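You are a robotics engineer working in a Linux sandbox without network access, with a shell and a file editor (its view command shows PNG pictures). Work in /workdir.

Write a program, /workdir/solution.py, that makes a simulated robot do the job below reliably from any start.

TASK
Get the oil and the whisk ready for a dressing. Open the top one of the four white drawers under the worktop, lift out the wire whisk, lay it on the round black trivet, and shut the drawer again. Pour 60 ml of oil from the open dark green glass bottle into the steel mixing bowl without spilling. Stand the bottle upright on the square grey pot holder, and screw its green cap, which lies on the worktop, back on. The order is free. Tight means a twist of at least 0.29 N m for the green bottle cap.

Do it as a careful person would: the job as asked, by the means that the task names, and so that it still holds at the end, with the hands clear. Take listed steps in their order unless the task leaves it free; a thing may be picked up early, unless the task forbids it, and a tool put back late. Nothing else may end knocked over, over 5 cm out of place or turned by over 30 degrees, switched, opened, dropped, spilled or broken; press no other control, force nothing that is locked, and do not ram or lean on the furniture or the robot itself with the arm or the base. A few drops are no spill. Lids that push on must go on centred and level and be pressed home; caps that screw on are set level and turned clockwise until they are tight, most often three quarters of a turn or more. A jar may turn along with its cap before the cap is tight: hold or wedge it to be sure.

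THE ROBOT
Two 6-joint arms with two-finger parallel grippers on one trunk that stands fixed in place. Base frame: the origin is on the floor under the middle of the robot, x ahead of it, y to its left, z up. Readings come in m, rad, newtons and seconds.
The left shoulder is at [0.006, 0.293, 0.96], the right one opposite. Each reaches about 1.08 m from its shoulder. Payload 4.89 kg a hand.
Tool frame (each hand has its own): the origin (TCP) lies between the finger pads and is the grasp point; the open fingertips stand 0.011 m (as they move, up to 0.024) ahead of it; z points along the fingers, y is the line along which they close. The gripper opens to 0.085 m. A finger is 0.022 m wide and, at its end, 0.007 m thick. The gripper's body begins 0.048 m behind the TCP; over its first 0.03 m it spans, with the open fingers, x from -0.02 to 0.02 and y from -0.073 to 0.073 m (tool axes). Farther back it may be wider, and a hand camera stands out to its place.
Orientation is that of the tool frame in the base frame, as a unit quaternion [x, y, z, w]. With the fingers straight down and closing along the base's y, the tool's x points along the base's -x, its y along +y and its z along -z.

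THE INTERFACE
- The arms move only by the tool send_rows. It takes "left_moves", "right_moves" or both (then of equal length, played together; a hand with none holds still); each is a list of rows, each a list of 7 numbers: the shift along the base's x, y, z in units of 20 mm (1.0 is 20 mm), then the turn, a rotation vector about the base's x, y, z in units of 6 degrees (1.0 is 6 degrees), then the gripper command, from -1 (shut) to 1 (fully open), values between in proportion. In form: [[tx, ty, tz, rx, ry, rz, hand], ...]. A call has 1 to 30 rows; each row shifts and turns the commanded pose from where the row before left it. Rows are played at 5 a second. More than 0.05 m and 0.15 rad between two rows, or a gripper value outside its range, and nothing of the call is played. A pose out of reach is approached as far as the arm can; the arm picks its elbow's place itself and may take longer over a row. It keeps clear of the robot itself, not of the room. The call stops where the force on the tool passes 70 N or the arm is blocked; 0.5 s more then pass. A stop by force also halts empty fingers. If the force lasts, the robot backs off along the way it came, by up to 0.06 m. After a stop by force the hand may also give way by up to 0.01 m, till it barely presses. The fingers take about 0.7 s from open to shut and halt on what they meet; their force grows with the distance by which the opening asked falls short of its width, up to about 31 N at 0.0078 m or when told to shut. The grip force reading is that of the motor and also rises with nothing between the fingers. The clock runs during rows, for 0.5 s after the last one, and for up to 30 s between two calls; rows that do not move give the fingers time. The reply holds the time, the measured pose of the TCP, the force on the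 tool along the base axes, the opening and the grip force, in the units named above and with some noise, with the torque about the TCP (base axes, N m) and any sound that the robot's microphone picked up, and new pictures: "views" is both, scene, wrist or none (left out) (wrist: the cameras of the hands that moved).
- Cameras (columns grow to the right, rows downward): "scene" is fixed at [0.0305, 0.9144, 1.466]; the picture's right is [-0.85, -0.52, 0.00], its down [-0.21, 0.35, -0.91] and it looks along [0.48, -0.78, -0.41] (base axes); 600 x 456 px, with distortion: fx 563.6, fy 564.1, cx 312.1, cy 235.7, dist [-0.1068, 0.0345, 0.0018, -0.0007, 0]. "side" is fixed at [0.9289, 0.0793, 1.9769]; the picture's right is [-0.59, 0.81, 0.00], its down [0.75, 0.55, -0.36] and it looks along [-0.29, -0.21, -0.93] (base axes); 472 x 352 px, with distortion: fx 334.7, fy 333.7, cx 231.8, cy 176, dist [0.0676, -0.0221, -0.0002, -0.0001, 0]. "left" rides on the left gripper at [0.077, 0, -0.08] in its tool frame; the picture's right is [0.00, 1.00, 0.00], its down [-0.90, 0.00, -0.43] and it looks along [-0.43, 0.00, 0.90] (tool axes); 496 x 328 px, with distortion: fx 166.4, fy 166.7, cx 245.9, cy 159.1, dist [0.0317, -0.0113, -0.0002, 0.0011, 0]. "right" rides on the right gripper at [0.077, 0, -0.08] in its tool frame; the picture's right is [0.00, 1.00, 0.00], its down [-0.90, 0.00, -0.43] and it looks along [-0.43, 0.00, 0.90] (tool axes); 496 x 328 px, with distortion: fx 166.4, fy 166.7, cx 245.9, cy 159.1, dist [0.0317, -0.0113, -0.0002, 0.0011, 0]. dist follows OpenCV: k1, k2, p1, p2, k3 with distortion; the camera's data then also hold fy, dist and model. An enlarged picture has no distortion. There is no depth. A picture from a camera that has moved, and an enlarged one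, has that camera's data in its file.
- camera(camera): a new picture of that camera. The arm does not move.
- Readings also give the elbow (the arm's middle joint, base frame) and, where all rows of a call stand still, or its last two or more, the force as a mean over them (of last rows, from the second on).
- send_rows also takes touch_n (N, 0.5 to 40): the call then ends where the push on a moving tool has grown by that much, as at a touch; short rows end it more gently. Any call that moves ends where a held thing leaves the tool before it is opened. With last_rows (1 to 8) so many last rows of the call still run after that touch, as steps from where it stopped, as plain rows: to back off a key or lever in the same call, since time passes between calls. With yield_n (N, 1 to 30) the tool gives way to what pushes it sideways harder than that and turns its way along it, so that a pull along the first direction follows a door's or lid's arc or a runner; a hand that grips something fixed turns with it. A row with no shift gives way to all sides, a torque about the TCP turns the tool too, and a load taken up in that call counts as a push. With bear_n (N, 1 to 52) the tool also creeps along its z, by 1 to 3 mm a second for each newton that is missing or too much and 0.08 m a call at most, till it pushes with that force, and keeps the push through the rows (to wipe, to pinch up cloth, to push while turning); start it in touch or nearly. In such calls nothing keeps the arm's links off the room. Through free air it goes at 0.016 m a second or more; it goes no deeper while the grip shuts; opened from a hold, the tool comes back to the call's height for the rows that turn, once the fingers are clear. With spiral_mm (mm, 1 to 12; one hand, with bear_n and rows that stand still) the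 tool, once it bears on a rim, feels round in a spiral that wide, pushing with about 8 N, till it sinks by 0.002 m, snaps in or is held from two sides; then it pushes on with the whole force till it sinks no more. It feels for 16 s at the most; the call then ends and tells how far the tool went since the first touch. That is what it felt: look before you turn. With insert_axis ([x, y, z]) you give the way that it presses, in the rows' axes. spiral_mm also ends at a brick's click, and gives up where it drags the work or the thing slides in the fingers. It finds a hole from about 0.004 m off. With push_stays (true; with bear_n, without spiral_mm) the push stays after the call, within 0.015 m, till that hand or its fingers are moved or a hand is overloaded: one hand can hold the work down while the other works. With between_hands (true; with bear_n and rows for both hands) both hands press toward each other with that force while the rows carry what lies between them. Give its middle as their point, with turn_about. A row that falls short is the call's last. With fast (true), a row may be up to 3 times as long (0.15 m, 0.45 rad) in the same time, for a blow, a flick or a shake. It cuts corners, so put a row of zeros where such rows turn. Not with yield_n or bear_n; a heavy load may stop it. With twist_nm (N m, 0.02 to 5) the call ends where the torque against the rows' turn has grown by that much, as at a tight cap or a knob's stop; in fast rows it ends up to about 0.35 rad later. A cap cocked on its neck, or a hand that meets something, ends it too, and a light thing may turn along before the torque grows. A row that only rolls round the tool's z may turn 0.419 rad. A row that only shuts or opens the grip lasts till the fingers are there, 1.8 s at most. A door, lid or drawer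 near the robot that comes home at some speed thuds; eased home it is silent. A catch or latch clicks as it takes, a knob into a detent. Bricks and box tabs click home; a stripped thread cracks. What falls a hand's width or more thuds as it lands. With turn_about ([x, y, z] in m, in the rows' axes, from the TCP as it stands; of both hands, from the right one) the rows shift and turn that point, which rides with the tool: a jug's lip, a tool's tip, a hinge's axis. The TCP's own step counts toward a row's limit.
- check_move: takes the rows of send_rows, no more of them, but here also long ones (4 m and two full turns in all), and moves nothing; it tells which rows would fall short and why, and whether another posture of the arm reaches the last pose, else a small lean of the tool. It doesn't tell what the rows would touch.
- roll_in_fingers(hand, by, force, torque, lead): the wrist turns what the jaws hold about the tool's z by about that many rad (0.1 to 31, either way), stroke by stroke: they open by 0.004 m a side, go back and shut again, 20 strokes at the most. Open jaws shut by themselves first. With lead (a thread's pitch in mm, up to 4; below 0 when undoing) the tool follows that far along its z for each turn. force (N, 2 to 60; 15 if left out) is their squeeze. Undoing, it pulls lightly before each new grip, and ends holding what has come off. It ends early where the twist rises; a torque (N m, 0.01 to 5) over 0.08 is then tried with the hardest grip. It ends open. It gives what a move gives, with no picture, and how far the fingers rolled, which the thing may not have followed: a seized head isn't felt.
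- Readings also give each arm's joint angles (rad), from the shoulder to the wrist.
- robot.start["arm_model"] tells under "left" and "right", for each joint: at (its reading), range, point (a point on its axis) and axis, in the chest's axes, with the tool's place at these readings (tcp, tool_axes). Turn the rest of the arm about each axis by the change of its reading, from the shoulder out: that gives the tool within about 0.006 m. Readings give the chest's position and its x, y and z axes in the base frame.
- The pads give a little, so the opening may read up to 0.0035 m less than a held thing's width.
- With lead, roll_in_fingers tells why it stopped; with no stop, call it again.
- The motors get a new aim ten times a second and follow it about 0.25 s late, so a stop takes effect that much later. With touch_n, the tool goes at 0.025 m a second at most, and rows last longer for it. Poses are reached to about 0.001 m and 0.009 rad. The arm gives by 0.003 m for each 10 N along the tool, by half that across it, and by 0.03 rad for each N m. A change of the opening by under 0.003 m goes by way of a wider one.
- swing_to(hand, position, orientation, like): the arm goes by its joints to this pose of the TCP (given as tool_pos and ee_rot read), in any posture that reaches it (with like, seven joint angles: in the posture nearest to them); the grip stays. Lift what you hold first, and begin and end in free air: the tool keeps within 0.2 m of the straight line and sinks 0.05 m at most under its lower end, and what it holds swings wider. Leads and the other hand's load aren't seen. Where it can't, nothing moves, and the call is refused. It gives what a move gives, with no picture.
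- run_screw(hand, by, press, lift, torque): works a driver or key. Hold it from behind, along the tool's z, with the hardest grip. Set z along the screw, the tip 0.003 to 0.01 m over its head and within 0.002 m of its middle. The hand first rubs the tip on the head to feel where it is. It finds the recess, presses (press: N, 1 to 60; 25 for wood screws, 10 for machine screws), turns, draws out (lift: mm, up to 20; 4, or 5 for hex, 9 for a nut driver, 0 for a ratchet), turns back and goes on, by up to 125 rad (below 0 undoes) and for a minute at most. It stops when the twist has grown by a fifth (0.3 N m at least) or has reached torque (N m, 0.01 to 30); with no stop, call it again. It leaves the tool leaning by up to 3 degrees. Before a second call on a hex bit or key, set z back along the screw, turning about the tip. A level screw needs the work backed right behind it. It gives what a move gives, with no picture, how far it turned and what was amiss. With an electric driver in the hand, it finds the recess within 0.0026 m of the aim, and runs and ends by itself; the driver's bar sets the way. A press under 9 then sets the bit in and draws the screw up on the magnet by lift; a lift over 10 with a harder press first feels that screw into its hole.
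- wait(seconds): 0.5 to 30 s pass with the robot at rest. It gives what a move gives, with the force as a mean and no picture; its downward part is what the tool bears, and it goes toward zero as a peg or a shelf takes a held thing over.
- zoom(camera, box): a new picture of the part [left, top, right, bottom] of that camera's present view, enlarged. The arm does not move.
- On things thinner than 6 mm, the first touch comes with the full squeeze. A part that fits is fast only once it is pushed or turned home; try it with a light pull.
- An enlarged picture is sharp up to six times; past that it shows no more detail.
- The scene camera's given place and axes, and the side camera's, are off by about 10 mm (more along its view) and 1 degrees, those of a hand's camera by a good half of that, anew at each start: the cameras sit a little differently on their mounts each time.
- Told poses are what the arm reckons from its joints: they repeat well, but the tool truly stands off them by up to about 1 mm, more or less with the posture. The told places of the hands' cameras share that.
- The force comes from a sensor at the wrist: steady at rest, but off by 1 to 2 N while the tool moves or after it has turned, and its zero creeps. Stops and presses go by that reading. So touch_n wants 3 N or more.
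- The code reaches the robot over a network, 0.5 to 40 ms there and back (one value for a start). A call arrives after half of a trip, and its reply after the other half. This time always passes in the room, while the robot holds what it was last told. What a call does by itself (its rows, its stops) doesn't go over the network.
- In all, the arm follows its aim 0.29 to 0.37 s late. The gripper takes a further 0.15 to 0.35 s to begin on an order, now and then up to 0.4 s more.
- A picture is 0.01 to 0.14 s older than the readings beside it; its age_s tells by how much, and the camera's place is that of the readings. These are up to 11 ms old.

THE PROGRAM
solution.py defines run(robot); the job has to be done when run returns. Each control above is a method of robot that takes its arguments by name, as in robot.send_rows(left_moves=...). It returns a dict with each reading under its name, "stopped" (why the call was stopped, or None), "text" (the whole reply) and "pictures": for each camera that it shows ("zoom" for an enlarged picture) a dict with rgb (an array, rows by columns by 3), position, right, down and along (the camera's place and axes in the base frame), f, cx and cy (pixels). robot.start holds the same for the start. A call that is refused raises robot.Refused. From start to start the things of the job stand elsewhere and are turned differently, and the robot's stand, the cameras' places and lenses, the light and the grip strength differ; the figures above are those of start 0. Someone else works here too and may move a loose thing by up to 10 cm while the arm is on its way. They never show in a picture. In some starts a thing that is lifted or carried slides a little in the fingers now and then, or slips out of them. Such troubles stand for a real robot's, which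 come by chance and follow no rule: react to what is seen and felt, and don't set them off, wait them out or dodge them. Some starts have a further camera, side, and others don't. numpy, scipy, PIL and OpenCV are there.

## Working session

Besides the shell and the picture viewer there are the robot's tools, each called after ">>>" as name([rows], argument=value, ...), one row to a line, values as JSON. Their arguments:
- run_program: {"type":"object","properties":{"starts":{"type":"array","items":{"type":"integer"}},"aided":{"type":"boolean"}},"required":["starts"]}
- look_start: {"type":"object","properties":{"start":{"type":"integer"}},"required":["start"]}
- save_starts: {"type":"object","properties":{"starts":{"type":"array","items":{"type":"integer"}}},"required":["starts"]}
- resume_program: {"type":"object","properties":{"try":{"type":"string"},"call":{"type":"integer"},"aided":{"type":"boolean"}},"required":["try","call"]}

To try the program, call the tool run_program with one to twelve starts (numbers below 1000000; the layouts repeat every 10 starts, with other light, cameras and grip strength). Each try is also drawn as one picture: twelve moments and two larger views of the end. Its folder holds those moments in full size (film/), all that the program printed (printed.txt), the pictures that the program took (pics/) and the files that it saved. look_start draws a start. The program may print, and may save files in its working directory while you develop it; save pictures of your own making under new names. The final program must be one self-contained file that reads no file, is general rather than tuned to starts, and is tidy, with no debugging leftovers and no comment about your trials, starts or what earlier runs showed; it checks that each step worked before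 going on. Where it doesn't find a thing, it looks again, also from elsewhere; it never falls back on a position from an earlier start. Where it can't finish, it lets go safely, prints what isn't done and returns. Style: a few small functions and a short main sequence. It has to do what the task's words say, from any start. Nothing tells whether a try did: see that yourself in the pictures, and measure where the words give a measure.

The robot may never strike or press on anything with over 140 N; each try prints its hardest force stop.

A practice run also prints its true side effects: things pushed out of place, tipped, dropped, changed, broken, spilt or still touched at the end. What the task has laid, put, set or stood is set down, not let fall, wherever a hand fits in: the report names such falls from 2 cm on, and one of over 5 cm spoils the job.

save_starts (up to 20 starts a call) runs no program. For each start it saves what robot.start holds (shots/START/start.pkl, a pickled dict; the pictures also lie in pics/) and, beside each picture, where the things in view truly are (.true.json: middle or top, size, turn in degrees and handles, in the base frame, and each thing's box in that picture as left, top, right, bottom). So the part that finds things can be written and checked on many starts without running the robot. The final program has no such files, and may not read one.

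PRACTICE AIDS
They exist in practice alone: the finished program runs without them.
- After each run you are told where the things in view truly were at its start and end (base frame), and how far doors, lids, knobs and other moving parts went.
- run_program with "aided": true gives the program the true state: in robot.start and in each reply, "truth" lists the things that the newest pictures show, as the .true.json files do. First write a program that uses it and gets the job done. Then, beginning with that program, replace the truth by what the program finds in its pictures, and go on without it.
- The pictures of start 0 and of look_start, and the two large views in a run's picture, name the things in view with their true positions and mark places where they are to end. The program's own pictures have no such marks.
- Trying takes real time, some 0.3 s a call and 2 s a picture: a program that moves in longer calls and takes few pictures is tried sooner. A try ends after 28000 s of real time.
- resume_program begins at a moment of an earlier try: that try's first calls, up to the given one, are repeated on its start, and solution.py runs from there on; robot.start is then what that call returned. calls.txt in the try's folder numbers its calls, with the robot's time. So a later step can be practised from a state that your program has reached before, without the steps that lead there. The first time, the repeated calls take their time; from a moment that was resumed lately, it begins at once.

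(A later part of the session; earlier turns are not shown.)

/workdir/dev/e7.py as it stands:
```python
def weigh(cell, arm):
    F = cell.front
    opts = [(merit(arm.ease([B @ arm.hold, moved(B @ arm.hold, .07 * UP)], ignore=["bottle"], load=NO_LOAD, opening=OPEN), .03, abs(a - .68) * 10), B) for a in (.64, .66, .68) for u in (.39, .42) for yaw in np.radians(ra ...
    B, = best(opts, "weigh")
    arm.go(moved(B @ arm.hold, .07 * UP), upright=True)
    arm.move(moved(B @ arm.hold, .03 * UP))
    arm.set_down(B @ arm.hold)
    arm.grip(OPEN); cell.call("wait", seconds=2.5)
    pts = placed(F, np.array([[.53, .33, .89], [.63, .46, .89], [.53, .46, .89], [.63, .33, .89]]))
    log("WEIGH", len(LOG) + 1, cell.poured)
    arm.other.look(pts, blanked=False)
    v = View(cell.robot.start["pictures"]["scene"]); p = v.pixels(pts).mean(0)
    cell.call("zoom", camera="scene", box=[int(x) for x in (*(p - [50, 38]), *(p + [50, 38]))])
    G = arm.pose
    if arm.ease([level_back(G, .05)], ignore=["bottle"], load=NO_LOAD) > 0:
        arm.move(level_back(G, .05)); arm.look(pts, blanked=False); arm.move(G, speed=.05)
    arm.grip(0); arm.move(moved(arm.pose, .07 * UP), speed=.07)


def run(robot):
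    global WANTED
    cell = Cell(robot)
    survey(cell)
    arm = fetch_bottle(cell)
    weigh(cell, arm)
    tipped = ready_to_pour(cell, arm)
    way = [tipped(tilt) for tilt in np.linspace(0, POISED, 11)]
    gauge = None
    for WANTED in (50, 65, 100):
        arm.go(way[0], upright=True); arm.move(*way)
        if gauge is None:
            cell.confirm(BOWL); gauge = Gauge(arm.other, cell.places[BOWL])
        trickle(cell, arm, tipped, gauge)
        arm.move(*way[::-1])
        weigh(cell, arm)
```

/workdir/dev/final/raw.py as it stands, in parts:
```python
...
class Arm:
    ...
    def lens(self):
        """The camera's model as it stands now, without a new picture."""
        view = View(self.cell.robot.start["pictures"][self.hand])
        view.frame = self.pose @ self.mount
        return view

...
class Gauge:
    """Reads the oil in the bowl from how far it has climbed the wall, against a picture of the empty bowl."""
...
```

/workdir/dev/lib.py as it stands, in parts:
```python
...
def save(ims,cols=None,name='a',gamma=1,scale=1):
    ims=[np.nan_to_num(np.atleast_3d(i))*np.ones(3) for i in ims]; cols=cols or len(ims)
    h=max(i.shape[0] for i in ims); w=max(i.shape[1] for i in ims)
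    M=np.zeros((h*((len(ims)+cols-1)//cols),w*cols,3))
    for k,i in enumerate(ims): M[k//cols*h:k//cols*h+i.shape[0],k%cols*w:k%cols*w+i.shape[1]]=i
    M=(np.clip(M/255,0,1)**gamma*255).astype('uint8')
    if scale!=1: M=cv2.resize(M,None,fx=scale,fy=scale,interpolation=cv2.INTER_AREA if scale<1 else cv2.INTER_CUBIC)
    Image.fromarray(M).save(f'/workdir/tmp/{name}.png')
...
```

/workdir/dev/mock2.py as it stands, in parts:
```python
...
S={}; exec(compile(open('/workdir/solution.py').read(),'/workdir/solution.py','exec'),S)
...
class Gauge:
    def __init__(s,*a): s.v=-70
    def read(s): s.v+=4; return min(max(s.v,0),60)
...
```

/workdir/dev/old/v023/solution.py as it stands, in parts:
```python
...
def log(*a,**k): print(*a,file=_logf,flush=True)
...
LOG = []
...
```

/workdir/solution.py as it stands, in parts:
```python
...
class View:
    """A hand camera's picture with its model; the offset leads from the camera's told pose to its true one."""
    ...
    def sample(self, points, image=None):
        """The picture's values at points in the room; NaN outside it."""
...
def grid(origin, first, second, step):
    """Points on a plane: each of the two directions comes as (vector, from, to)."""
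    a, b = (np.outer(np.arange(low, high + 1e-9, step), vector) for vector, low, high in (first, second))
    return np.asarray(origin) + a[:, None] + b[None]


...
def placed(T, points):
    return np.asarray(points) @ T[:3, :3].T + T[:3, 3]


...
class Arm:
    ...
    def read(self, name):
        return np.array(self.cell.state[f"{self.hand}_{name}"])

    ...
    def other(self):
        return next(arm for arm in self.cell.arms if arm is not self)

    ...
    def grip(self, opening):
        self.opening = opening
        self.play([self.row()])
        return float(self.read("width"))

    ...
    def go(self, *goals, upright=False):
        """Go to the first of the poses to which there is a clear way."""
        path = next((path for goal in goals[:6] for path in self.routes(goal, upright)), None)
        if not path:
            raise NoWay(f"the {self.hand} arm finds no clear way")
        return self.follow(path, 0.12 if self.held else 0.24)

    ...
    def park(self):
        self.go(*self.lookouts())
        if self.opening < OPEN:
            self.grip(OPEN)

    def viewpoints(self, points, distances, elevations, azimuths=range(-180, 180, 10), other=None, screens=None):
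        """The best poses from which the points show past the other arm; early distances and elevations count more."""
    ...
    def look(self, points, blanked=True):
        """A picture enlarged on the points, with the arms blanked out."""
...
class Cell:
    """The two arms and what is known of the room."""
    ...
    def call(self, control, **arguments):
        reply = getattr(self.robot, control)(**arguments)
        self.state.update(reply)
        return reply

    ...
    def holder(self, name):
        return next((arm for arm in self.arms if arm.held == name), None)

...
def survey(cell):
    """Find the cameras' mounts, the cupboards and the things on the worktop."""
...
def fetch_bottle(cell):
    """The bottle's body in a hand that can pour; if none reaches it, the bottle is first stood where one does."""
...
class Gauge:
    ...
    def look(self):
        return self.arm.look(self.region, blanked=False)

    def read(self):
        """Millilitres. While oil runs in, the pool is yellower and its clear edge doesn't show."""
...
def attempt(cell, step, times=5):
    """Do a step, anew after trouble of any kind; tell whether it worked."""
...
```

```bash
cd /workdir/dev; python3 - <<'E'
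s=open('e7.py').read()
s=s[:s.index('def run(robot)')]+'''def run(robot):
    cell = Cell(robot)
    survey(cell)
    weigh(cell, fetch_bottle(cell))
    attempt(cell, pour_oil)
    print("gauge", round(cell.poured, 1))
    weigh(cell, cell.holder("bottle"))
'''
s=s.replace('''    log("WEIGH", len(LOG) + 1, cell.poured)
    arm.other.look(pts, blanked=False)
''','''    arm.other.go(*arm.other.viewpoints(pts, (0.5, 0.6, 0.7, 0.8, 0.9), (60, 50, 45, 40)))
    cell.call("wait", seconds=2)
    v = arm.other.look(pts, blanked=False)
    top = v.sample(grid(placed(F, np.array([[.58, .40, .886]]))[0], (-F[:3, 0], -.09, .09), (-F[:3, 1], -.1, .1), .001))
    __import__("PIL.Image").Image.fromarray(np.uint8(np.nan_to_num(top))).save("scale_%d.png" % bool(cell.poured))
    arm.other.park()
''')
a=s.index('    v = View(cell.robot.start'); b=s.index('    arm.grip(0)')
s=s[:a]+s[b:]
open('e17.py','w').write(s)
E
cat mk; ./mk main0 e17; tail -42 ../solution.py | cut -c1-160
```

```text
#!/bin/bash
cd /workdir/dev; cat $(for p in $(cat parts.txt) dbg ${@:-main0}; do echo $p.py; done) > ../solution.py
            print(f"{step.__name__}: {trouble}")
            recover(cell, ("whisk", "bottle") if left else ())
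    return False


def run(robot):
    cell = Cell(robot)
    seen = attempt(cell, survey, 2)
    done = {"whisk on the trivet": seen and attempt(cell, open_drawer) and attempt(cell, move_whisk),
            "drawer shut": not cell.drawn or attempt(cell, shut_drawer),
            "60 ml of oil in the bowl": seen and attempt(cell, pour_oil),
            "cap screwed tight": seen and attempt(cell, cap_bottle, 8),
            "bottle on the pot holder": seen and attempt(cell, stand_bottle)}
    missing = ", ".join(goal for goal in done if not done[goal])
    print(f"Not done: {missing}." if missing else "Done.", f"The bowl shows about {cell.poured:.0f} ml of oil.")


def weigh(cell, arm):
    F = cell.front
    opts = [(merit(arm.ease([B @ arm.hold, moved(B @ arm.hold, .07 * UP)], ignore=["bottle"], load=NO_LOAD, opening=OPEN), .03, abs(a - .68) * 10), B) for a in 
    B, = best(opts, "weigh")
    arm.go(moved(B @ arm.hold, .07 * UP), upright=True)
    arm.move(moved(B @ arm.hold, .03 * UP))
    arm.set_down(B @ arm.hold)
    arm.grip(OPEN); cell.call("wait", seconds=2.5)
    pts = placed(F, np.array([[.53, .33, .89], [.63, .46, .89], [.53, .46, .89], [.63, .33, .89]]))
    arm.other.go(*arm.other.viewpoints(pts, (0.5, 0.6, 0.7, 0.8, 0.9), (60, 50, 45, 40)))
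    cell.call("wait", seconds=2)
    v = arm.other.look(pts, blanked=False)
    top = v.sample(grid(placed(F, np.array([[.58, .40, .886]]))[0], (-F[:3, 0], -.09, .09), (-F[:3, 1], -.1, .1), .001))
    __import__("PIL.Image").Image.fromarray(np.uint8(np.nan_to_num(top))).save("scale_%d.png" % bool(cell.poured))
    arm.other.park()
    arm.grip(0); arm.move(moved(arm.pose, .07 * UP), speed=.07)


def run(robot):
    cell = Cell(robot)
    survey(cell)
    weigh(cell, fetch_bottle(cell))
    attempt(cell, pour_oil)
    print("gauge", round(cell.poured, 1))
    weigh(cell, cell.holder("bottle"))
```

>>> run_program(starts=[44,45,57,56])

```text
start 44: the program ran to its end; ended at 158 s after 180 calls; force stops 0; side effects: olive oil is still touched; picture: runs/040_start44/film.png
truly, at the start (base frame, m): top worktop drawer middle [0.895, 0.262, 0.746], slid to 0.0 (shut 0.0, open 0.475); trivet middle [0.874, 0.078, 0.879], turned -46.0 degrees; olive oil bottle middle [0.503, 0.556, 1.016], turned 28.0 degrees; steel mixing bowl middle [0.87, 0.52, 0.922], turned 45.0 degrees; pot holder middle [0.728, 0.261, 0.876], turned -45.0 degrees
truly, at the end (base frame, m): top worktop drawer middle [0.895, 0.262, 0.746], slid to 0.0 (shut 0.0, open 0.475); trivet middle [0.874, 0.078, 0.879], turned -46.0 degrees; olive oil bottle middle [0.929, 0.845, 1.103], turned 64.0 degrees; steel mixing bowl middle [0.87, 0.52, 0.922], turned 45.0 degrees; pot holder middle [0.728, 0.261, 0.876], turned -45.0 degrees; kitchen scale middle [0.912, 0.841, 0.879], turned -45.0 degrees; kitchen scale tare button middle [0.89, 0.742, 0.889], slid to -0.0 (shut 0.0, open 0.002); oven glove middle [0.669, 0.727, 0.884], turned -54.0 degrees; glass serving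 plate middle [0.672, 1.025, 0.881], turned -45.0 degrees; dial middle [1.252, 0.629, 0.918], turned to 0.0 degrees (shut 0.0, open 355.0); kitchen timer middle [1.252, 0.629, 0.887], turned -45.0 degrees
truly, parts that move: top worktop drawer slides from 0 (shut) to 475 (open) mm: 0 at the start, 0 to 0 on the way, 0 at the end; kitchen scale tare button slides from 0 (shut) to 2 (open) mm: -0 at the start, -0 to -0 on the way, -0 at the end; dial turns from 0 (shut) to 355 (open) degrees: 0 at the start, 0 to 0 on the way, 0 at the end
gauge 60.4

start 45: the program ran to its end; ended at 164 s after 177 calls; force stops 0; side effects: olive oil is still touched; picture: runs/040_start45/film.png
truly, at the start (base frame, m): top worktop drawer middle [0.895, 0.192, 0.746], slid to 0.0 (shut 0.0, open 0.475); trivet middle [0.928, -0.02, 0.879], turned -50.0 degrees; olive oil bottle middle [0.488, 0.374, 1.016], turned 16.0 degrees; steel mixing bowl middle [0.876, 0.413, 0.922], turned -25.0 degrees; pot holder middle [0.741, 0.129, 0.876], turned 159.0 degrees; green bottle cap middle [0.594, 0.255, 0.881], turned -45.0 degrees
truly, at the end (base frame, m): top worktop drawer middle [0.895, 0.192, 0.746], slid to 0.0 (shut 0.0, open 0.475); trivet middle [0.928, -0.02, 0.879], turned -50.0 degrees; olive oil bottle middle [0.928, 0.774, 1.103], turned 58.0 degrees; steel mixing bowl middle [0.876, 0.413, 0.922], turned -25.0 degrees; pot holder middle [0.741, 0.129, 0.876], turned 159.0 degrees; kitchen scale middle [0.912, 0.771, 0.879], turned -45.0 degrees; kitchen scale tare button middle [0.89, 0.671, 0.889], slid to -0.0 (shut 0.0, open 0.002); oven glove middle [0.669, 0.656, 0.884], turned -54.0 degrees; glass serving plate middle [0.671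, 0.955, 0.881], turned -45.0 degrees; dial middle [1.251, 0.559, 0.918], turned to 0.0 degrees (shut 0.0, open 355.0)
truly, parts that move: top worktop drawer slides from 0 (shut) to 475 (open) mm: 0 at the start, 0 to 0 on the way, 0 at the end; kitchen scale tare button slides from 0 (shut) to 2 (open) mm: -0 at the start, -0 to -0 on the way, -0 at the end; dial turns from 0 (shut) to 355 (open) degrees: 0 at the start, 0 to 0 on the way, 0 at the end
gauge 58.6

start 57: the program crashed; ended at 45 s after 56 calls; force stops 0; side effects: none; picture: runs/040_start57/film.png
truly, at the start (base frame, m): top worktop drawer middle [0.965, 0.263, 0.746], slid to 0.0 (shut 0.0, open 0.475); trivet middle [0.989, 0.03, 0.879], turned -130.0 degrees; olive oil bottle middle [0.725, 0.399, 1.016], turned 171.0 degrees; steel mixing bowl middle [0.898, 0.474, 0.922], turned -45.0 degrees; pot holder middle [0.842, 0.195, 0.876], turned -23.0 degrees; green bottle cap middle [0.665, 0.326, 0.881], turned -45.0 degrees
truly, at the end (base frame, m): top worktop drawer middle [0.965, 0.263, 0.746], slid to 0.0 (shut 0.0, open 0.475); trivet middle [0.989, 0.03, 0.879], turned -130.0 degrees; olive oil bottle middle [0.993, 0.844, 1.034], turned -135.0 degrees; steel mixing bowl middle [0.898, 0.474, 0.922], turned -45.0 degrees; pot holder middle [0.842, 0.195, 0.876], turned -23.0 degrees; kitchen scale middle [0.983, 0.842, 0.879], turned -45.0 degrees; kitchen scale tare button middle [0.961, 0.742, 0.889], slid to -0.0 (shut 0.0, open 0.002); oven glove middle [0.739, 0.727, 0.884], turned -54.0 degrees; glass serving plate middle [0.742, 1.026, 0.881], turned -45.0 degrees; dial middle [1.322, 0.63, 0.918], turned to 0.0 degrees (shut 0.0, open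 355.0); kitchen timer middle [1.322, 0.63, 0.887], turned -45.0 degrees
truly, parts that move: top worktop drawer slides from 0 (shut) to 475 (open) mm: 0 at the start, 0 to 0 on the way, 0 at the end; kitchen scale tare button slides from 0 (shut) to 2 (open) mm: -0 at the start, -0 to -0 on the way, -0 at the end; dial turns from 0 (shut) to 355 (open) degrees: 0 at the start, 0 to 0 on the way, 0 at the end
Traceback (most recent call last):
  File "solution.py", line 1772, in run
    weigh(cell, fetch_bottle(cell))
    ~~~~~^^^^^^^^^^^^^^^^^^^^^^^^^^
  File "solution.py", line 1760, in weigh
    arm.other.go(*arm.other.viewpoints(pts, (0.5, 0.6, 0.7, 0.8, 0.9), (60, 50, 45, 40)))
    ~~~~~~~~~~~~^^^^^^^^^^^^^^^^^^^^^^^^^^^^^^^^^^^^^^^^^^^^^^^^^^^^^^^^^^^^^^^^^^^^^^^^^
  File "solution.py", line 740, in go
    raise NoWay(f"the {self.hand} arm finds no clear way")
<run_path>.NoWay: the right arm finds no clear way

start 56: the program ran to its end; ended at 165 s after 182 calls; force stops 0; side effects: olive oil is still touched; picture: runs/040_start56/film.png
truly, at the start (base frame, m): top worktop drawer middle [0.93, 0.156, 0.746], slid to 0.0 (shut 0.0, open 0.475); trivet middle [0.972, -0.064, 0.879], turned -49.0 degrees; olive oil bottle middle [0.491, 0.42, 1.016], turned 1.0 degrees; steel mixing bowl middle [0.974, 0.441, 0.922], turned -126.0 degrees; pot holder middle [0.789, 0.093, 0.876], turned 125.0 degrees; green bottle cap middle [0.629, 0.219, 0.881], turned -45.0 degrees
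truly, at the end (base frame, m): top worktop drawer middle [0.93, 0.156, 0.746], slid to 0.0 (shut 0.0, open 0.475); trivet middle [0.972, -0.064, 0.879], turned -49.0 degrees; olive oil bottle middle [0.967, 0.734, 1.103], turned 55.0 degrees; steel mixing bowl middle [0.974, 0.441, 0.922], turned -126.0 degrees; pot holder middle [0.789, 0.093, 0.876], turned 125.0 degrees; kitchen scale middle [0.948, 0.735, 0.879], turned -45.0 degrees; kitchen scale tare button middle [0.926, 0.636, 0.889], slid to -0.0 (shut 0.0, open 0.002); oven glove middle [0.704, 0.62, 0.884], turned -54.0 degrees; glass serving plate middle [0.707, 0.919, 0.881], turned -45.0 degrees; dial middle [1.287, 0.523, 0.918], turned to 0.0 degrees (shut 0.0, open 355.0); kitchen timer middle [1.287, 0.523, 0.887], turned -45.0 degrees
truly, parts that move: top worktop drawer slides from 0 (shut) to 475 (open) mm: 0 at the start, 0 to 0 on the way, 0 at the end; kitchen scale tare button slides from 0 (shut) to 2 (open) mm: -0 at the start, -0 to -0 on the way, -0 at the end; dial turns from 0 (shut) to 355 (open) degrees: 0 at the start, 0 to 0 on the way, 0 at the end
gauge 63.1
```

```bash
cd /workdir/dev; cp final/raw.py ../solution.py; python3 - <<'E'
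from PIL import Image
import numpy as np
ims=[np.array(Image.open(f'/workdir/runs/040_start{s}/scale_{k}.png').resize((300,270),Image.BICUBIC)) for s in (44,45,56) for k in (0,1)]
Image.fromarray(np.hstack(ims)).save('/tmp/gw.png')
E
for s in 44 45 56; do grep -h "^zero" ../runs/040_start$s/log.txt; grep "^tilt" ../runs/040_start$s/log.txt | awk '$3>0{printf "%s/%s ",$2,$3}'; echo; done
```

```text
zero 147 0.93 0.0004480824814939721 0.0004884652500485309 1.1102230246251565e-16
89.45/10.5 88.85/25.2 88.25/25.2 88.6/25.2 88.95/27.0 89.14/29.7 89.25/32.5 89.36/36.1 89.37/39.8 89.34/42.5 89.34/46.2 89.21/49.0 89.15/50.8 89.13/51.7 89.19/54.4 89.09/56.3 89.07/55.4 89.29/57.2 
zero 161 0.95 0.0003500845120596452 0.0005093177690534967 0.0
89.45/10.5 89.06/18.8 88.77/24.2 88.7/29.7 88.84/30.7 89.11/31.6 89.39/32.5 89.67/38.0 89.55/42.5 89.44/49.9 89.01/53.5 88.87/54.4 88.94/54.4 89.08/55.4 89.15/54.4 89.37/55.4 89.44/57.2 
zero 123 0.67 0.0003575073044355115 0.0004882946440629699 0.0
89.45/11.4 88.85/30.7 88.25/28.8 88.6/33.4 88.59/33.4 88.94/35.2 89.13/40.7 88.92/43.5 88.94/44.4 89.08/49.0 88.83/51.7 88.73/49.0 89.08/54.4 88.74/54.4 88.88/54.4 89.02/54.4 89.16/55.4 89.22/55.4 89.36/58.1 
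```

View /tmp/gw.png

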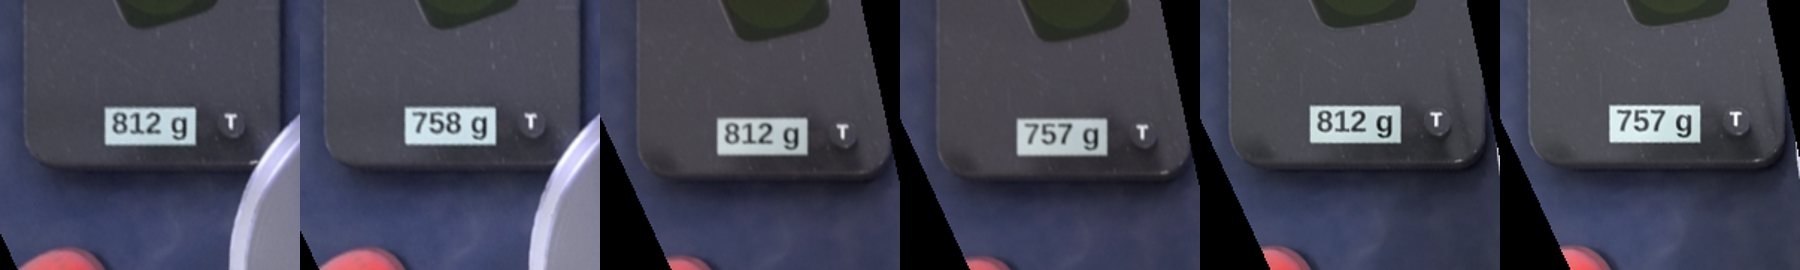

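```bash
cd /workdir/dev; ./mk; python3 - <<'E'
s=open('mock2.py').read()
s=s.replace("    def __init__(s,*a): s.v=-70","""    n=0
    def __init__(s,arm,bowl):
        s.v=-70; e=arm.lens().eye-bowl[:3,3]; Gauge.n+=1; print('EYE',np.round(e,2))
        if Gauge.n==1: arm.cell.poor_sight=[bowl[:3,3]+0.3*e/np.linalg.norm(e)]; raise S['Trouble']('glare')""")
open('mock3.py','w').write(s)
E
export OMP_NUM_THREADS=1; seq 0 9 | xargs -P2 -I{} sh -c 'python3 mock3.py {} 2>&1 | grep "EYE\|one\.\|Not done\|sim \|pour_oil:" | uniq | cut -c1-120 | tr "\n" "|" | sed "s/$/\n/"'; cp final/raw.py ../solution.py; mkdir -p old/v041; cp $(for p in $(cat parts.txt) main0; do echo $p.py; done) old/v041/; cp final/raw.py old/v041/solution.py; grep -c "find_circles" final/raw.py; sed -n '/^WANTED/,/^# ---- Step: the bottle on/p' final/raw.py
```

```text
EYE [-0.45 -0.08  0.56]|pour_oil: glare|EYE [-0.15 -0.25  0.44]|Done. The bowl shows about 60 ml of oil.|1 sim 280 cpu 14|
EYE [-0.15  0.41  0.44]|pour_oil: glare|EYE [-0.55  0.32  0.52]|Done. The bowl shows about 60 ml of oil.|0 sim 267 cpu 15|
EYE [-0.16 -0.28  0.41]|pour_oil: glare|EYE [-0.28 -0.16  0.41]|Done. The bowl shows about 60 ml of oil.|3 sim 279 cpu 14|
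EYE [-0.06 -0.32  0.41]|pour_oil: glare|EYE [-0.32 -0.55  0.52]|Done. The bowl shows about 60 ml of oil.|2 sim 310 cpu 22|
EYE [-0.2  -0.34  0.49]|pour_oil: glare|EYE [-0.34 -0.2   0.49]|Done. The bowl shows about 60 ml of oil.|4 sim 281 cpu 14|
EYE [-0.15 -0.25  0.44]|pour_oil: glare|EYE [-0.32 -0.06  0.41]|Done. The bowl shows about 60 ml of oil.|5 sim 276 cpu 14|
EYE [-0.14 -0.39  0.47]|pour_oil: glare|EYE [-0.32 -0.27  0.47]|Done. The bowl shows about 60 ml of oil.|6 sim 284 cpu 18|
EYE [-0.13 -0.37  0.49]|pour_oil: glare|EYE [-0.28 -0.16  0.41]|Done. The bowl shows about 60 ml of oil.|7 sim 281 cpu 15|
EYE [-0.06  0.32  0.41]|pour_oil: glare|EYE [-0.21  0.25  0.41]|Done. The bowl shows about 60 ml of oil.|8 sim 266 cpu 15|
EYE [-0.29 -0.51  0.58]|pour_oil: glare|EYE [-0.54 -0.31  0.54]|Done. The bowl shows about 60 ml of oil.|9 sim 282 cpu 17|
4
WANTED = 60.0  # millilitres
POISED = 80.0  # degrees of tilt, a little short of where the oil runs
# The bowl's floor, how much its wall widens with height there, and the millilitres for a metre of depth.
POOL_RADIUS, POOL_FLOOR, POOL_FLARE, POOL_ML = 0.046, 0.0023, 1.3, 9150
DEPTHS = np.arange(-0.005, 0.02, 0.0001)


def tilted(bowl, hold, towards, twist, tilt):
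    """The tool's pose as the bottle tips sideways about its shoulder, till its mouth is over the bowl's middle."""
    away = max(0, 1 - (tilt / 75) ** 2)
    pivot = bowl[:3, 3] - (0.125 + 0.05 * away) * heading(towards) + (0.168 + 0.15 * away) * UP
    R = turn(heading(towards + np.pi / 2), np.radians(tilt)) @ turn(UP, towards + twist - yaw_of(hold))
    return pose(pivot - 0.182 * R[:, 2], R) @ hold


def pour_plans(cell, arm, hold=BODY_GRIPS[0]):
    for towards, twist, side in product(AZIMUTHS, np.radians(range(30, 106, 15)), (-1, 1)):
        tipped = partial(tilted, cell.places[BOWL], hold, towards, side * twist)
        path = [tipped(tilt) for tilt in range(0, 106, 15)]
        ease = arm.ease(path, ignore=["bottle"], load=carried(hold, BOTTLE_BALLS), opening=0.07)
        yield merit(ease, 0.012, 1 - np.sin(twist)), tipped


def fetch_bottle(cell):
    """The bottle's body in a hand that can pour; if none reaches it, the bottle is first stood where one does."""
    cell.seek(BOWL, cell.free)
    pourers = [arm for arm in cell.arms if ranked(pour_plans(cell, arm))]
    if not pourers:
        raise Trouble("no arm can pour into the bowl")
    suits = lambda B: max(merit(bottle_ease(arm, B @ grip), 0.03) for arm in pourers for grip in BODY_GRIPS)
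    arm = cell.holder("bottle")
    if arm in pourers and arm.hold[2, 3] < HIGH_HOLD:
        return arm
    if arm or suits(cell.locate(BOTTLE)) <= 0.002:
        direct = any(bottle_ease(arm, cell.places[BOTTLE] @ grip) > 0.005 for arm in cell.arms for grip in BODY_GRIPS)
        put_bottle(cell, arm or take_bottle(cell, cell.arms, BODY_GRIPS if direct else NECK_GRIPS), suits)
    return take_bottle(cell, pourers, BODY_GRIPS)


def watched_pours(cell, arm):
    """Ways to pour, each with poses from which the other camera sees the bowl's floor; steep views come first."""
    points = placed(cell.places[BOWL], solid((0.055, 0.008), (0.11, 0.105, 0, 12)))
    plans = ranked(pour_plans(cell, arm, arm.hold))
    views = ((0.5, 0.6, 0.7, 0.4), (54, 49, 60)), ((0.6, 0.7, 0.8, 0.9), (46, 43)), ((0.8, 0.9, 1.0), (41, 39, 37))
    shunned, cell.poor_sight = cell.poor_sight, []
    for view, (_, tipped) in product(views, plans[::len(plans) // 20 + 1]):
        sweep, pouring = arm.swept([tipped(tilt) for tilt in (0, 35, 65, 92)]), arm.swept([tipped(POISED), tipped(92)])
        screens = np.vstack([pouring[0], *shunned]), np.append(pouring[1], [0.07] * len(shunned))
        if goals := arm.other.viewpoints(points, *view, other=sweep, screens=screens):
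            yield tipped, goals


def ready_to_pour(cell, arm):
    """Bring the bottle up to the bowl, and the other camera to where it can watch."""
    cell.seek(BOWL, ())
    for tipped, goals in watched_pours(cell, arm):
        if arm.hold[2, 3] > HIGH_HOLD:
            raise Trouble("the bottle has slid far in the fingers")
        with suppress(NoWay):
            arm.go(tipped(0), upright=True)
            check_hold(arm)
            arm.other.go(*goals)
            cell.confirm(BOWL, within=0.025)
            if arm.hold[2, 3] < HIGH_HOLD:
                return tipped
    raise Trouble("the bowl can't be both reached and watched")


def wall_lines(arm, view, bowl):
    """Lines up the bowl's wall, placed by its rim, whose feet show past the rim and the arms and don't glare."""
    rim = lambda values: [placed(standing(*values), BOWL.corners)]
    values, share = fit([view, arm.look(placed(bowl, ring(0.12, 0.105)))], rim, bowl[:2, 3], [0.002, 0.002])
    middle, floor = standing(*values)[:3, 3], ring(POOL_RADIUS, POOL_FLOOR, count=240)
    at_rim = floor + (view.eye - middle - floor) * (0.105 - POOL_FLOOR) / (view.eye[2] - WORKTOP - POOL_FLOOR)
    hidden = (norm(at_rim[:, :2], axis=1) > 0.102) | behind(view.eye, middle + floor * [1.2, 1.2, 1], *arm.screens())
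    floor = floor[~hidden & (view.sample(middle + floor * [0.9, 0.9, 1])[:, 2] < 235)]
    if len(floor) < 30 or share < 0.4:
        arm.cell.poor_sight = [middle + 0.3 * unit(view.eye - middle)]
        raise Trouble("the bowl's floor glares or doesn't show")
    return middle + floor + DEPTHS[:, None, None] * (POOL_FLARE * unit(floor * [1, 1, 0]) + UP)


class Gauge:
    """Reads the oil in the bowl from how far it has climbed the wall, against a picture of the empty bowl."""

    def __init__(self, arm, bowl):
        self.look, self.yellowest = partial(arm.look, placed(bowl, ring(0.085, 0.01)), blanked=False), 0.0
        view = self.look()
        self.wall = wall_lines(arm, view, bowl)
        self.empty = view.sample(self.wall)

    def read(self):
        """Millilitres. While oil runs in, the pool is yellower and its clear edge doesn't show."""
        change = np.nan_to_num(np.log((self.look().sample(self.wall) + 8) / (self.empty + 8)))
        change -= change[-30:].mean(0)
        yellow = np.median(change @ [0, 1, -1], 1)
        self.yellowest = max(self.yellowest, yellow[:30].mean())
        if self.yellowest < 0.07:
            return 0.0
        if yellow[:30].mean() > 0.7 * self.yellowest:
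            return POOL_ML * (DEPTHS[yellow > 0.07].max(initial=0) + 0.00115)
        return POOL_ML * DEPTHS[np.median(norm(change, axis=2), 1) > 0.16].max(initial=0)


def trickle(cell, arm, tipped, gauge, tilt):
    """Tip the bottle on by small steps, thinning the flow as the bowl fills, then back; give the last tilt."""
    tip = lambda *angles: arm.play([arm.row(*difference(tipped(a), tipped(b))) for a, b in zip(angles, angles[1:])])
    tip(*np.linspace(POISED, tilt, 8))
    flow = 0.0
    while cell.poured + 2.5 + 0.3 * flow < WANTED and tilt < 104:
        before, then = cell.poured, cell.state["time_s"]
        step = np.clip(0.07 * (np.clip((WANTED - before) / 5, 2, 5) - flow), -0.6, 0.35)
        tip(tilt, tilt + step)
        tilt, cell.poured = tilt + step, gauge.read()
        flow = (cell.poured - before) / (cell.state["time_s"] - then)
    tip(*np.linspace(tilt, POISED, int(abs(tilt - POISED) / 6) + 2))
    cell.call("wait", seconds=3)
    cell.poured = np.median([gauge.read() for _ in range(3)])
    return tilt


def pour_oil(cell):
    """Pour while the other hand's camera measures, and top up if the oil settles short."""
    if not cell.poured:
        arm = fetch_bottle(cell)
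        tipped = ready_to_pour(cell, arm)
        way = [tipped(tilt) for tilt in np.linspace(0, POISED, 11)]
        arm.move(*way)
        try:
            if not cell.confirm(BOWL, within=0.025):
                raise Trouble("the bowl is hidden")
            gauge, tilt = Gauge(arm.other, cell.places[BOWL]), POISED
            for _ in range(3):
                tilt = trickle(cell, arm, tipped, gauge, tilt) - 1.5
                if not 0 < cell.poured < WANTED - 5:
                    break
        finally:
            arm.move(*way[::-1])
        arm.other.park()
    if abs(cell.poured - WANTED) > 9:
        raise Trouble(f"the bowl shows about {cell.poured:.0f} ml")


# ---- Step: the bottle on the pot holder ------------------------------------------------------------------------------
```

>>> run_program(starts=[190,191,192,193,194,195,196,197,198,199])

```text
start 190: the program ran to its end; ended at 362 s after 275 calls; force stops 0; side effects: none; picture: runs/041_start190/film.png
truly, at the start (base frame, m): top worktop drawer middle [0.828, -0.329, 0.746], slid to 0.0 (shut 0.0, open 0.475); trivet middle [0.66, -0.381, 0.879], turned -46.0 degrees; olive oil bottle middle [0.932, 0.04, 1.016], turned 148.0 degrees; steel mixing bowl middle [1.065, -0.307, 0.922], turned -49.0 degrees; pot holder middle [0.814, -0.15, 0.876], turned -142.0 degrees
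truly, at the end (base frame, m): top worktop drawer middle [0.828, -0.329, 0.746], slid to 0.0 (shut 0.0, open 0.475); whisk middle [0.642, -0.381, 0.913], turned 180.0 degrees; trivet middle [0.66, -0.381, 0.879], turned -46.0 degrees; olive oil bottle middle [0.803, -0.135, 1.026], turned 90.0 degrees; steel mixing bowl middle [1.065, -0.307, 0.922], turned -49.0 degrees; pot holder middle [0.813, -0.151, 0.876], turned -142.0 degrees
truly, parts that move: top worktop drawer slides from 0 (shut) to 475 (open) mm: 0 at the start, 0 to 420.8 on the way, 0 at the end; second worktop drawer slides from 0 (shut) to 475 (open) mm: 0 at the start, 0 to 0 on the way, 0 at the end; third worktop drawer slides from 0 (shut) to 475 (open) mm: 0 at the start, 0 to 0 on the way, 0 at the end; oven temperature dial turns from 0 (shut) to 280 (open) degrees: 0 at the start, 0 to 0 on the way, 0 at the end; oven timer dial turns from 0 (shut) to 300 (open) degrees: 0 at the start, 0 to 0 on the way, 0 at the end
Done. The bowl shows about 64 ml of oil.

start 191: the program ran to its end; ended at 368 s after 284 calls; force stops 0; side effects: none; picture: runs/041_start191/film.png
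truly, at the start (base frame, m): top worktop drawer middle [0.965, 0.192, 0.746], slid to 0.0 (shut 0.0, open 0.475); trivet middle [0.96, 0.024, 0.879], turned 140.0 degrees; olive oil bottle middle [0.679, 0.435, 1.016], turned 96.0 degrees; steel mixing bowl middle [0.901, 0.386, 0.922], turned 136.0 degrees; pot holder middle [0.777, 0.151, 0.876], turned -44.0 degrees
truly, at the end (base frame, m): top worktop drawer middle [0.965, 0.192, 0.746], slid to 0.0 (shut 0.0, open 0.475); whisk middle [0.971, 0.023, 0.913], turned -11.0 degrees; trivet middle [0.96, 0.024, 0.879], turned 140.0 degrees; olive oil bottle middle [0.764, 0.13, 1.026], turned 100.0 degrees; steel mixing bowl middle [0.901, 0.386, 0.922], turned 136.0 degrees; pot holder middle [0.778, 0.151, 0.876], turned -44.0 degrees; green bottle cap middle [0.761, 0.129, 1.165], turned 125.0 degrees
truly, parts that move: top worktop drawer slides from 0 (shut) to 475 (open) mm: 0 at the start, 0 to 457.6 on the way, 0 at the end; second worktop drawer slides from 0 (shut) to 475 (open) mm: 0 at the start, 0 to 0 on the way, 0 at the end; oven temperature dial turns from 0 (shut) to 280 (open) degrees: 0 at the start, 0 to 0 on the way, 0 at the end; third worktop drawer slides from 0 (shut) to 475 (open) mm: 0 at the start, 0 to 0 on the way, 0 at the end; oven timer dial turns from 0 (shut) to 300 (open) degrees: 0 at the start, 0 to 0 on the way, 0 at the end
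move_whisk: the whisk slipped out of the left hand
Done. The bowl shows about 63 ml of oil.

start 192: the program ran to its end; ended at 1243 s after 1146 calls; force stops 0; side effects: olive oil/cap on the floor; picture: runs/041_start192/film.png
truly, at the start (base frame, m): top worktop drawer middle [0.918, -0.247, 0.746], slid to 0.0 (shut 0.0, open 0.475); trivet middle [0.799, -0.339, 0.879], turned 3.0 degrees; olive oil bottle middle [0.881, 0.206, 1.016], turned 70.0 degrees; steel mixing bowl middle [1.02, -0.05, 0.922], turned -90.0 degrees; pot holder middle [0.8, -0.13, 0.876], turned -90.0 degrees
truly, at the end (base frame, m): top worktop drawer middle [0.918, -0.247, 0.746], slid to 0.0 (shut 0.0, open 0.475); whisk middle [0.817, -0.348, 0.913], turned -40.0 degrees; trivet middle [0.799, -0.339, 0.879], turned 3.0 degrees; olive oil bottle middle [0.786, -0.128, 1.026], turned 3.0 degrees; steel mixing bowl middle [1.02, -0.05, 0.922], turned -90.0 degrees; pot holder middle [0.8, -0.13, 0.876], turned -90.0 degrees
truly, parts that move: top worktop drawer slides from 0 (shut) to 475 (open) mm: 0 at the start, 0 to 462.7 on the way, 0 at the end; second worktop drawer slides from 0 (shut) to 475 (open) mm: 0 at the start, 0 to 0 on the way, 0 at the end; oven temperature dial turns from 0 (shut) to 280 (open) degrees: 0 at the start, 0 to 0 on the way, 0 at the end; third worktop drawer slides from 0 (shut) to 475 (open) mm: 0 at the start, 0 to 0 on the way, 0 at the end; oven timer dial turns from 0 (shut) to 300 (open) degrees: 0 at the start, 0 to 0 on the way, 0 at the end; kitchen scale tare button slides from 0 (shut) to 2 (open) mm: -0 at the start, -0 to -0 on the way, -0 at the end
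cap_bottle: the cap slipped out of the right hand
cap_bottle: the cap slipped out of the right hand
cap_bottle: the cap isn't to be seen
cap_bottle: the cap isn't to be seen
cap_bottle: the cap isn't to be seen
cap_bottle: the cap isn't to be seen
cap_bottle: the cap isn't to be seen
cap_bottle: the cap isn't to be seen
Not done: cap screwed tight. The bowl shows about 58 ml of oil.

start 193: the program ran to its end; ended at 350 s after 267 calls; force stops 0; side effects: none; picture: runs/041_start193/film.png
truly, at the start (base frame, m): top worktop drawer middle [0.93, 0.157, 0.746], slid to 0.0 (shut 0.0, open 0.475); trivet middle [0.927, -0.041, 0.879], turned 50.0 degrees; olive oil bottle middle [0.478, 0.333, 1.016], turned -53.0 degrees; steel mixing bowl middle [0.969, 0.401, 0.922], turned -46.0 degrees; pot holder middle [0.734, 0.12, 0.876], turned 45.0 degrees; green bottle cap middle [0.629, 0.219, 0.881], turned -45.0 degrees
truly, at the end (base frame, m): top worktop drawer middle [0.93, 0.157, 0.746], slid to -0.0 (shut 0.0, open 0.475); whisk middle [0.948, -0.04, 0.913], turned 0.0 degrees; trivet middle [0.927, -0.041, 0.879], turned 50.0 degrees; olive oil bottle middle [0.741, 0.105, 1.026], turned -33.0 degrees; steel mixing bowl middle [0.969, 0.401, 0.922], turned -46.0 degrees; pot holder middle [0.734, 0.121, 0.876], turned 45.0 degrees; green bottle cap middle [0.741, 0.102, 1.165], turned 26.0 degrees
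truly, parts that move: top worktop drawer slides from 0 (shut) to 475 (open) mm: 0 at the start, 0 to 457.9 on the way, -0 at the end; second worktop drawer slides from 0 (shut) to 475 (open) mm: 0 at the start, 0 to 0 on the way, 0 at the end; oven temperature dial turns from 0 (shut) to 280 (open) degrees: 0 at the start, 0 to 0 on the way, 0 at the end; third worktop drawer slides from 0 (shut) to 475 (open) mm: 0 at the start, 0 to 0 on the way, 0 at the end; oven timer dial turns from 0 (shut) to 300 (open) degrees: 0 at the start, 0 to 0 on the way, 0 at the end; kitchen scale tare button slides from 0 (shut) to 2 (open) mm: -0 at the start, -0 to -0 on the way, -0 at the end; dial turns from 0 (shut) to 355 (open) degrees: 0 at the start, 0 to 0 on the way, 0 at the end
Done. The bowl shows about 58 ml of oil.

start 194: the program ran to its end; ended at 318 s after 262 calls; force stops 0; side effects: none; picture: runs/041_start194/film.png
truly, at the start (base frame, m): top worktop drawer middle [0.895, 0.263, 0.746], slid to 0.0 (shut 0.0, open 0.475); trivet middle [0.874, 0.078, 0.879], turned -46.0 degrees; olive oil bottle middle [0.503, 0.557, 1.016], turned 28.0 degrees; steel mixing bowl middle [0.87, 0.52, 0.922], turned 45.0 degrees; pot holder middle [0.728, 0.262, 0.876], turned -45.0 degrees
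truly, at the end (base frame, m): top worktop drawer middle [0.895, 0.263, 0.746], slid to 0.0 (shut 0.0, open 0.475); whisk middle [0.878, 0.075, 0.913], turned -21.0 degrees; trivet middle [0.874, 0.078, 0.879], turned -46.0 degrees; olive oil bottle middle [0.718, 0.251, 1.026], turned -3.0 degrees; steel mixing bowl middle [0.87, 0.52, 0.922], turned 45.0 degrees; pot holder middle [0.73, 0.262, 0.876], turned -45.0 degrees; green bottle cap middle [0.715, 0.252, 1.165], turned 54.0 degrees
truly, parts that move: top worktop drawer slides from 0 (shut) to 475 (open) mm: 0 at the start, 0 to 458.5 on the way, 0 at the end; second worktop drawer slides from 0 (shut) to 475 (open) mm: 0 at the start, 0 to 0 on the way, 0 at the end; oven temperature dial turns from 0 (shut) to 280 (open) degrees: 0 at the start, 0 to 0 on the way, 0 at the end; third worktop drawer slides from 0 (shut) to 475 (open) mm: 0 at the start, 0 to 0 on the way, 0 at the end; oven timer dial turns from 0 (shut) to 300 (open) degrees: 0 at the start, 0 to 0 on the way, 0 at the end; kitchen scale tare button slides from 0 (shut) to 2 (open) mm: -0 at the start, -0 to -0 on the way, -0 at the end
Done. The bowl shows about 57 ml of oil.

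start 195: the program ran to its end; ended at 347 s after 269 calls; force stops 0; side effects: none; picture: runs/041_start195/film.png
truly, at the start (base frame, m): top worktop drawer middle [0.895, 0.192, 0.746], slid to 0.0 (shut 0.0, open 0.475); trivet middle [0.928, -0.021, 0.879], turned -50.0 degrees; olive oil bottle middle [0.489, 0.374, 1.016], turned 16.0 degrees; steel mixing bowl middle [0.876, 0.412, 0.922], turned -25.0 degrees; pot holder middle [0.741, 0.129, 0.876], turned 159.0 degrees; green bottle cap middle [0.594, 0.255, 0.881], turned -45.0 degrees
truly, at the end (base frame, m): top worktop drawer middle [0.895, 0.192, 0.746], slid to 0.0 (shut 0.0, open 0.475); whisk middle [0.955, -0.011, 0.912], turned 19.0 degrees; trivet middle [0.928, -0.021, 0.879], turned -50.0 degrees; olive oil bottle middle [0.747, 0.136, 1.026], turned 30.0 degrees; steel mixing bowl middle [0.876, 0.412, 0.922], turned -25.0 degrees; pot holder middle [0.741, 0.128, 0.876], turned 159.0 degrees; green bottle cap middle [0.75, 0.137, 1.165], turned 74.0 degrees
truly, parts that move: top worktop drawer slides from 0 (shut) to 475 (open) mm: 0 at the start, 0 to 458.7 on the way, 0 at the end; second worktop drawer slides from 0 (shut) to 475 (open) mm: 0 at the start, 0 to 0 on the way, 0 at the end; oven temperature dial turns from 0 (shut) to 280 (open) degrees: 0 at the start, 0 to 0 on the way, 0 at the end; third worktop drawer slides from 0 (shut) to 475 (open) mm: 0 at the start, 0 to 0 on the way, 0 at the end; oven timer dial turns from 0 (shut) to 300 (open) degrees: 0 at the start, 0 to 0 on the way, 0 at the end
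Done. The bowl shows about 59 ml of oil.

start 196: the program ran to its end; ended at 546 s after 417 calls; force stops 0; side effects: none; picture: runs/041_start196/film.png
truly, at the start (base frame, m): top worktop drawer middle [0.93, 0.156, 0.746], slid to 0.0 (shut 0.0, open 0.475); trivet middle [0.972, -0.064, 0.879], turned -49.0 degrees; olive oil bottle middle [0.491, 0.42, 1.016], turned 1.0 degrees; steel mixing bowl middle [0.974, 0.441, 0.922], turned -126.0 degrees; pot holder middle [0.789, 0.093, 0.876], turned 125.0 degrees
truly, at the end (base frame, m): top worktop drawer middle [0.93, 0.156, 0.746], slid to 0.0 (shut 0.0, open 0.475); whisk middle [0.994, -0.059, 0.913], turned 19.0 degrees; trivet middle [0.972, -0.064, 0.879], turned -49.0 degrees; olive oil bottle middle [0.802, 0.092, 1.026], turned -1.0 degrees; steel mixing bowl middle [0.974, 0.441, 0.922], turned -126.0 degrees; pot holder middle [0.788, 0.093, 0.876], turned 125.0 degrees
truly, parts that move: top worktop drawer slides from 0 (shut) to 475 (open) mm: 0 at the start, 0 to 458.2 on the way, 0 at the end; second worktop drawer slides from 0 (shut) to 475 (open) mm: 0 at the start, 0 to 0 on the way, 0 at the end; oven temperature dial turns from 0 (shut) to 280 (open) degrees: 0 at the start, 0 to 0 on the way, 0 at the end; third worktop drawer slides from 0 (shut) to 475 (open) mm: 0 at the start, 0 to 0 on the way, 0 at the end; oven timer dial turns from 0 (shut) to 300 (open) degrees: 0 at the start, 0 to 0 on the way, 0 at the end; kitchen scale tare button slides from 0 (shut) to 2 (open) mm: -0 at the start, -0 to -0 on the way, -0 at the end
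move_whisk: the whisk doesn't show on the trivet
move_whisk: no arm can take the whisk
move_whisk: no arm can take the whisk
move_whisk: no arm can take the whisk
move_whisk: no arm can take the whisk
Not done: whisk on the trivet. The bowl shows about 61 ml of oil.

start 197: the program ran to its end; ended at 359 s after 275 calls; force stops 0; side effects: none; picture: runs/041_start197/film.png
truly, at the start (base frame, m): top worktop drawer middle [0.965, 0.262, 0.746], slid to 0.0 (shut 0.0, open 0.475); trivet middle [0.989, 0.03, 0.879], turned -130.0 degrees; olive oil bottle middle [0.725, 0.399, 1.016], turned 171.0 degrees; steel mixing bowl middle [0.898, 0.474, 0.922], turned -45.0 degrees; pot holder middle [0.842, 0.194, 0.876], turned -23.0 degrees
truly, at the end (base frame, m): top worktop drawer middle [0.965, 0.262, 0.746], slid to 0.0 (shut 0.0, open 0.475); whisk middle [1.001, 0.028, 0.913], turned 20.0 degrees; trivet middle [0.989, 0.03, 0.879], turned -130.0 degrees; olive oil bottle middle [0.835, 0.176, 1.026], turned 113.0 degrees; steel mixing bowl middle [0.898, 0.474, 0.922], turned -45.0 degrees; pot holder middle [0.843, 0.194, 0.876], turned -23.0 degrees
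truly, parts that move: top worktop drawer slides from 0 (shut) to 475 (open) mm: 0 at the start, 0 to 459.1 on the way, 0 at the end; second worktop drawer slides from 0 (shut) to 475 (open) mm: 0 at the start, 0 to 0 on the way, 0 at the end; oven temperature dial turns from 0 (shut) to 280 (open) degrees: 0 at the start, 0 to 0 on the way, 0 at the end; third worktop drawer slides from 0 (shut) to 475 (open) mm: 0 at the start, 0 to 0 on the way, 0 at the end; oven timer dial turns from 0 (shut) to 300 (open) degrees: 0 at the start, 0 to 0 on the way, 0 at the end; kitchen scale tare button slides from 0 (shut) to 2 (open) mm: -0 at the start, -0 to -0 on the way, -0 at the end
Done. The bowl shows about 62 ml of oil.

start 198: the program ran to its end; ended at 410 s after 314 calls; force stops 0; side effects: none; picture: runs/041_start198/film.png
truly, at the start (base frame, m): top worktop drawer middle [0.757, -0.258, 0.746], slid to 0.0 (shut 0.0, open 0.475); trivet middle [0.579, -0.231, 0.879], turned 162.0 degrees; olive oil bottle middle [0.957, 0.04, 1.016], turned 70.0 degrees; steel mixing bowl middle [0.969, -0.24, 0.922], turned 122.0 degrees; pot holder middle [0.756, -0.092, 0.876], turned -135.0 degrees
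truly, at the end (base frame, m): top worktop drawer middle [0.757, -0.258, 0.746], slid to -0.0 (shut 0.0, open 0.475); whisk middle [0.582, -0.243, 0.913], turned -99.0 degrees; trivet middle [0.579, -0.231, 0.879], turned 162.0 degrees; olive oil bottle middle [0.754, -0.077, 1.026], turned 0.0 degrees; steel mixing bowl middle [0.969, -0.24, 0.922], turned 122.0 degrees; pot holder middle [0.756, -0.092, 0.876], turned -135.0 degrees; green bottle cap middle [0.754, -0.074, 1.165], turned 29.0 degrees
truly, parts that move: top worktop drawer slides from 0 (shut) to 475 (open) mm: 0 at the start, 0 to 348.4 on the way, -0 at the end; second worktop drawer slides from 0 (shut) to 475 (open) mm: 0 at the start, 0 to 0 on the way, 0 at the end; oven temperature dial turns from 0 (shut) to 280 (open) degrees: 0 at the start, 0 to 0 on the way, 0 at the end; third worktop drawer slides from 0 (shut) to 475 (open) mm: 0 at the start, 0 to 0 on the way, 0 at the end; oven timer dial turns from 0 (shut) to 300 (open) degrees: 0 at the start, 0 to 0 on the way, 0 at the end
pour_oil: the bowl's floor glares or doesn't show
Done. The bowl shows about 62 ml of oil.

start 199: the program ran to its end; ended at 332 s after 259 calls; force stops 0; side effects: none; picture: runs/041_start199/film.png
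truly, at the start (base frame, m): top worktop drawer middle [0.824, 0.404, 0.746], slid to 0.0 (shut 0.0, open 0.475); trivet middle [0.853, 0.168, 0.879], turned 60.0 degrees; olive oil bottle middle [0.478, 0.695, 1.016], turned -110.0 degrees; steel mixing bowl middle [0.868, 0.702, 0.922], turned -141.0 degrees; pot holder middle [0.641, 0.409, 0.876], turned -43.0 degrees
truly, at the end (base frame, m): top worktop drawer middle [0.824, 0.404, 0.746], slid to 0.0 (shut 0.0, open 0.475); whisk middle [0.847, 0.182, 0.913], turned 109.0 degrees; trivet middle [0.853, 0.168, 0.879], turned 60.0 degrees; olive oil bottle middle [0.629, 0.4, 1.026], turned 178.0 degrees; steel mixing bowl middle [0.868, 0.702, 0.922], turned -141.0 degrees; pot holder middle [0.642, 0.409, 0.876], turned -43.0 degrees; green bottle cap middle [0.626, 0.4, 1.165], turned 59.0 degrees
truly, parts that move: top worktop drawer slides from 0 (shut) to 475 (open) mm: 0 at the start, 0 to 430.4 on the way, 0 at the end; second worktop drawer slides from 0 (shut) to 475 (open) mm: 0 at the start, 0 to 0 on the way, 0 at the end; oven temperature dial turns from 0 (shut) to 280 (open) degrees: 0 at the start, 0 to 0 on the way, 0 at the end; third worktop drawer slides from 0 (shut) to 475 (open) mm: 0 at the start, 0 to 0 on the way, 0 at the end; oven timer dial turns from 0 (shut) to 300 (open) degrees: 0 at the start, 0 to 0 on the way, 0 at the end; front left burner knob turns from 0 (shut) to 160 (open) degrees: 0 at the start, 0 to 0 on the way, 0 at the end; kitchen scale tare button slides from 0 (shut) to 2 (open) mm: -0 at the start, -0 to -0 on the way, -0 at the end
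Done. The bowl shows about 62 ml of oil.
```

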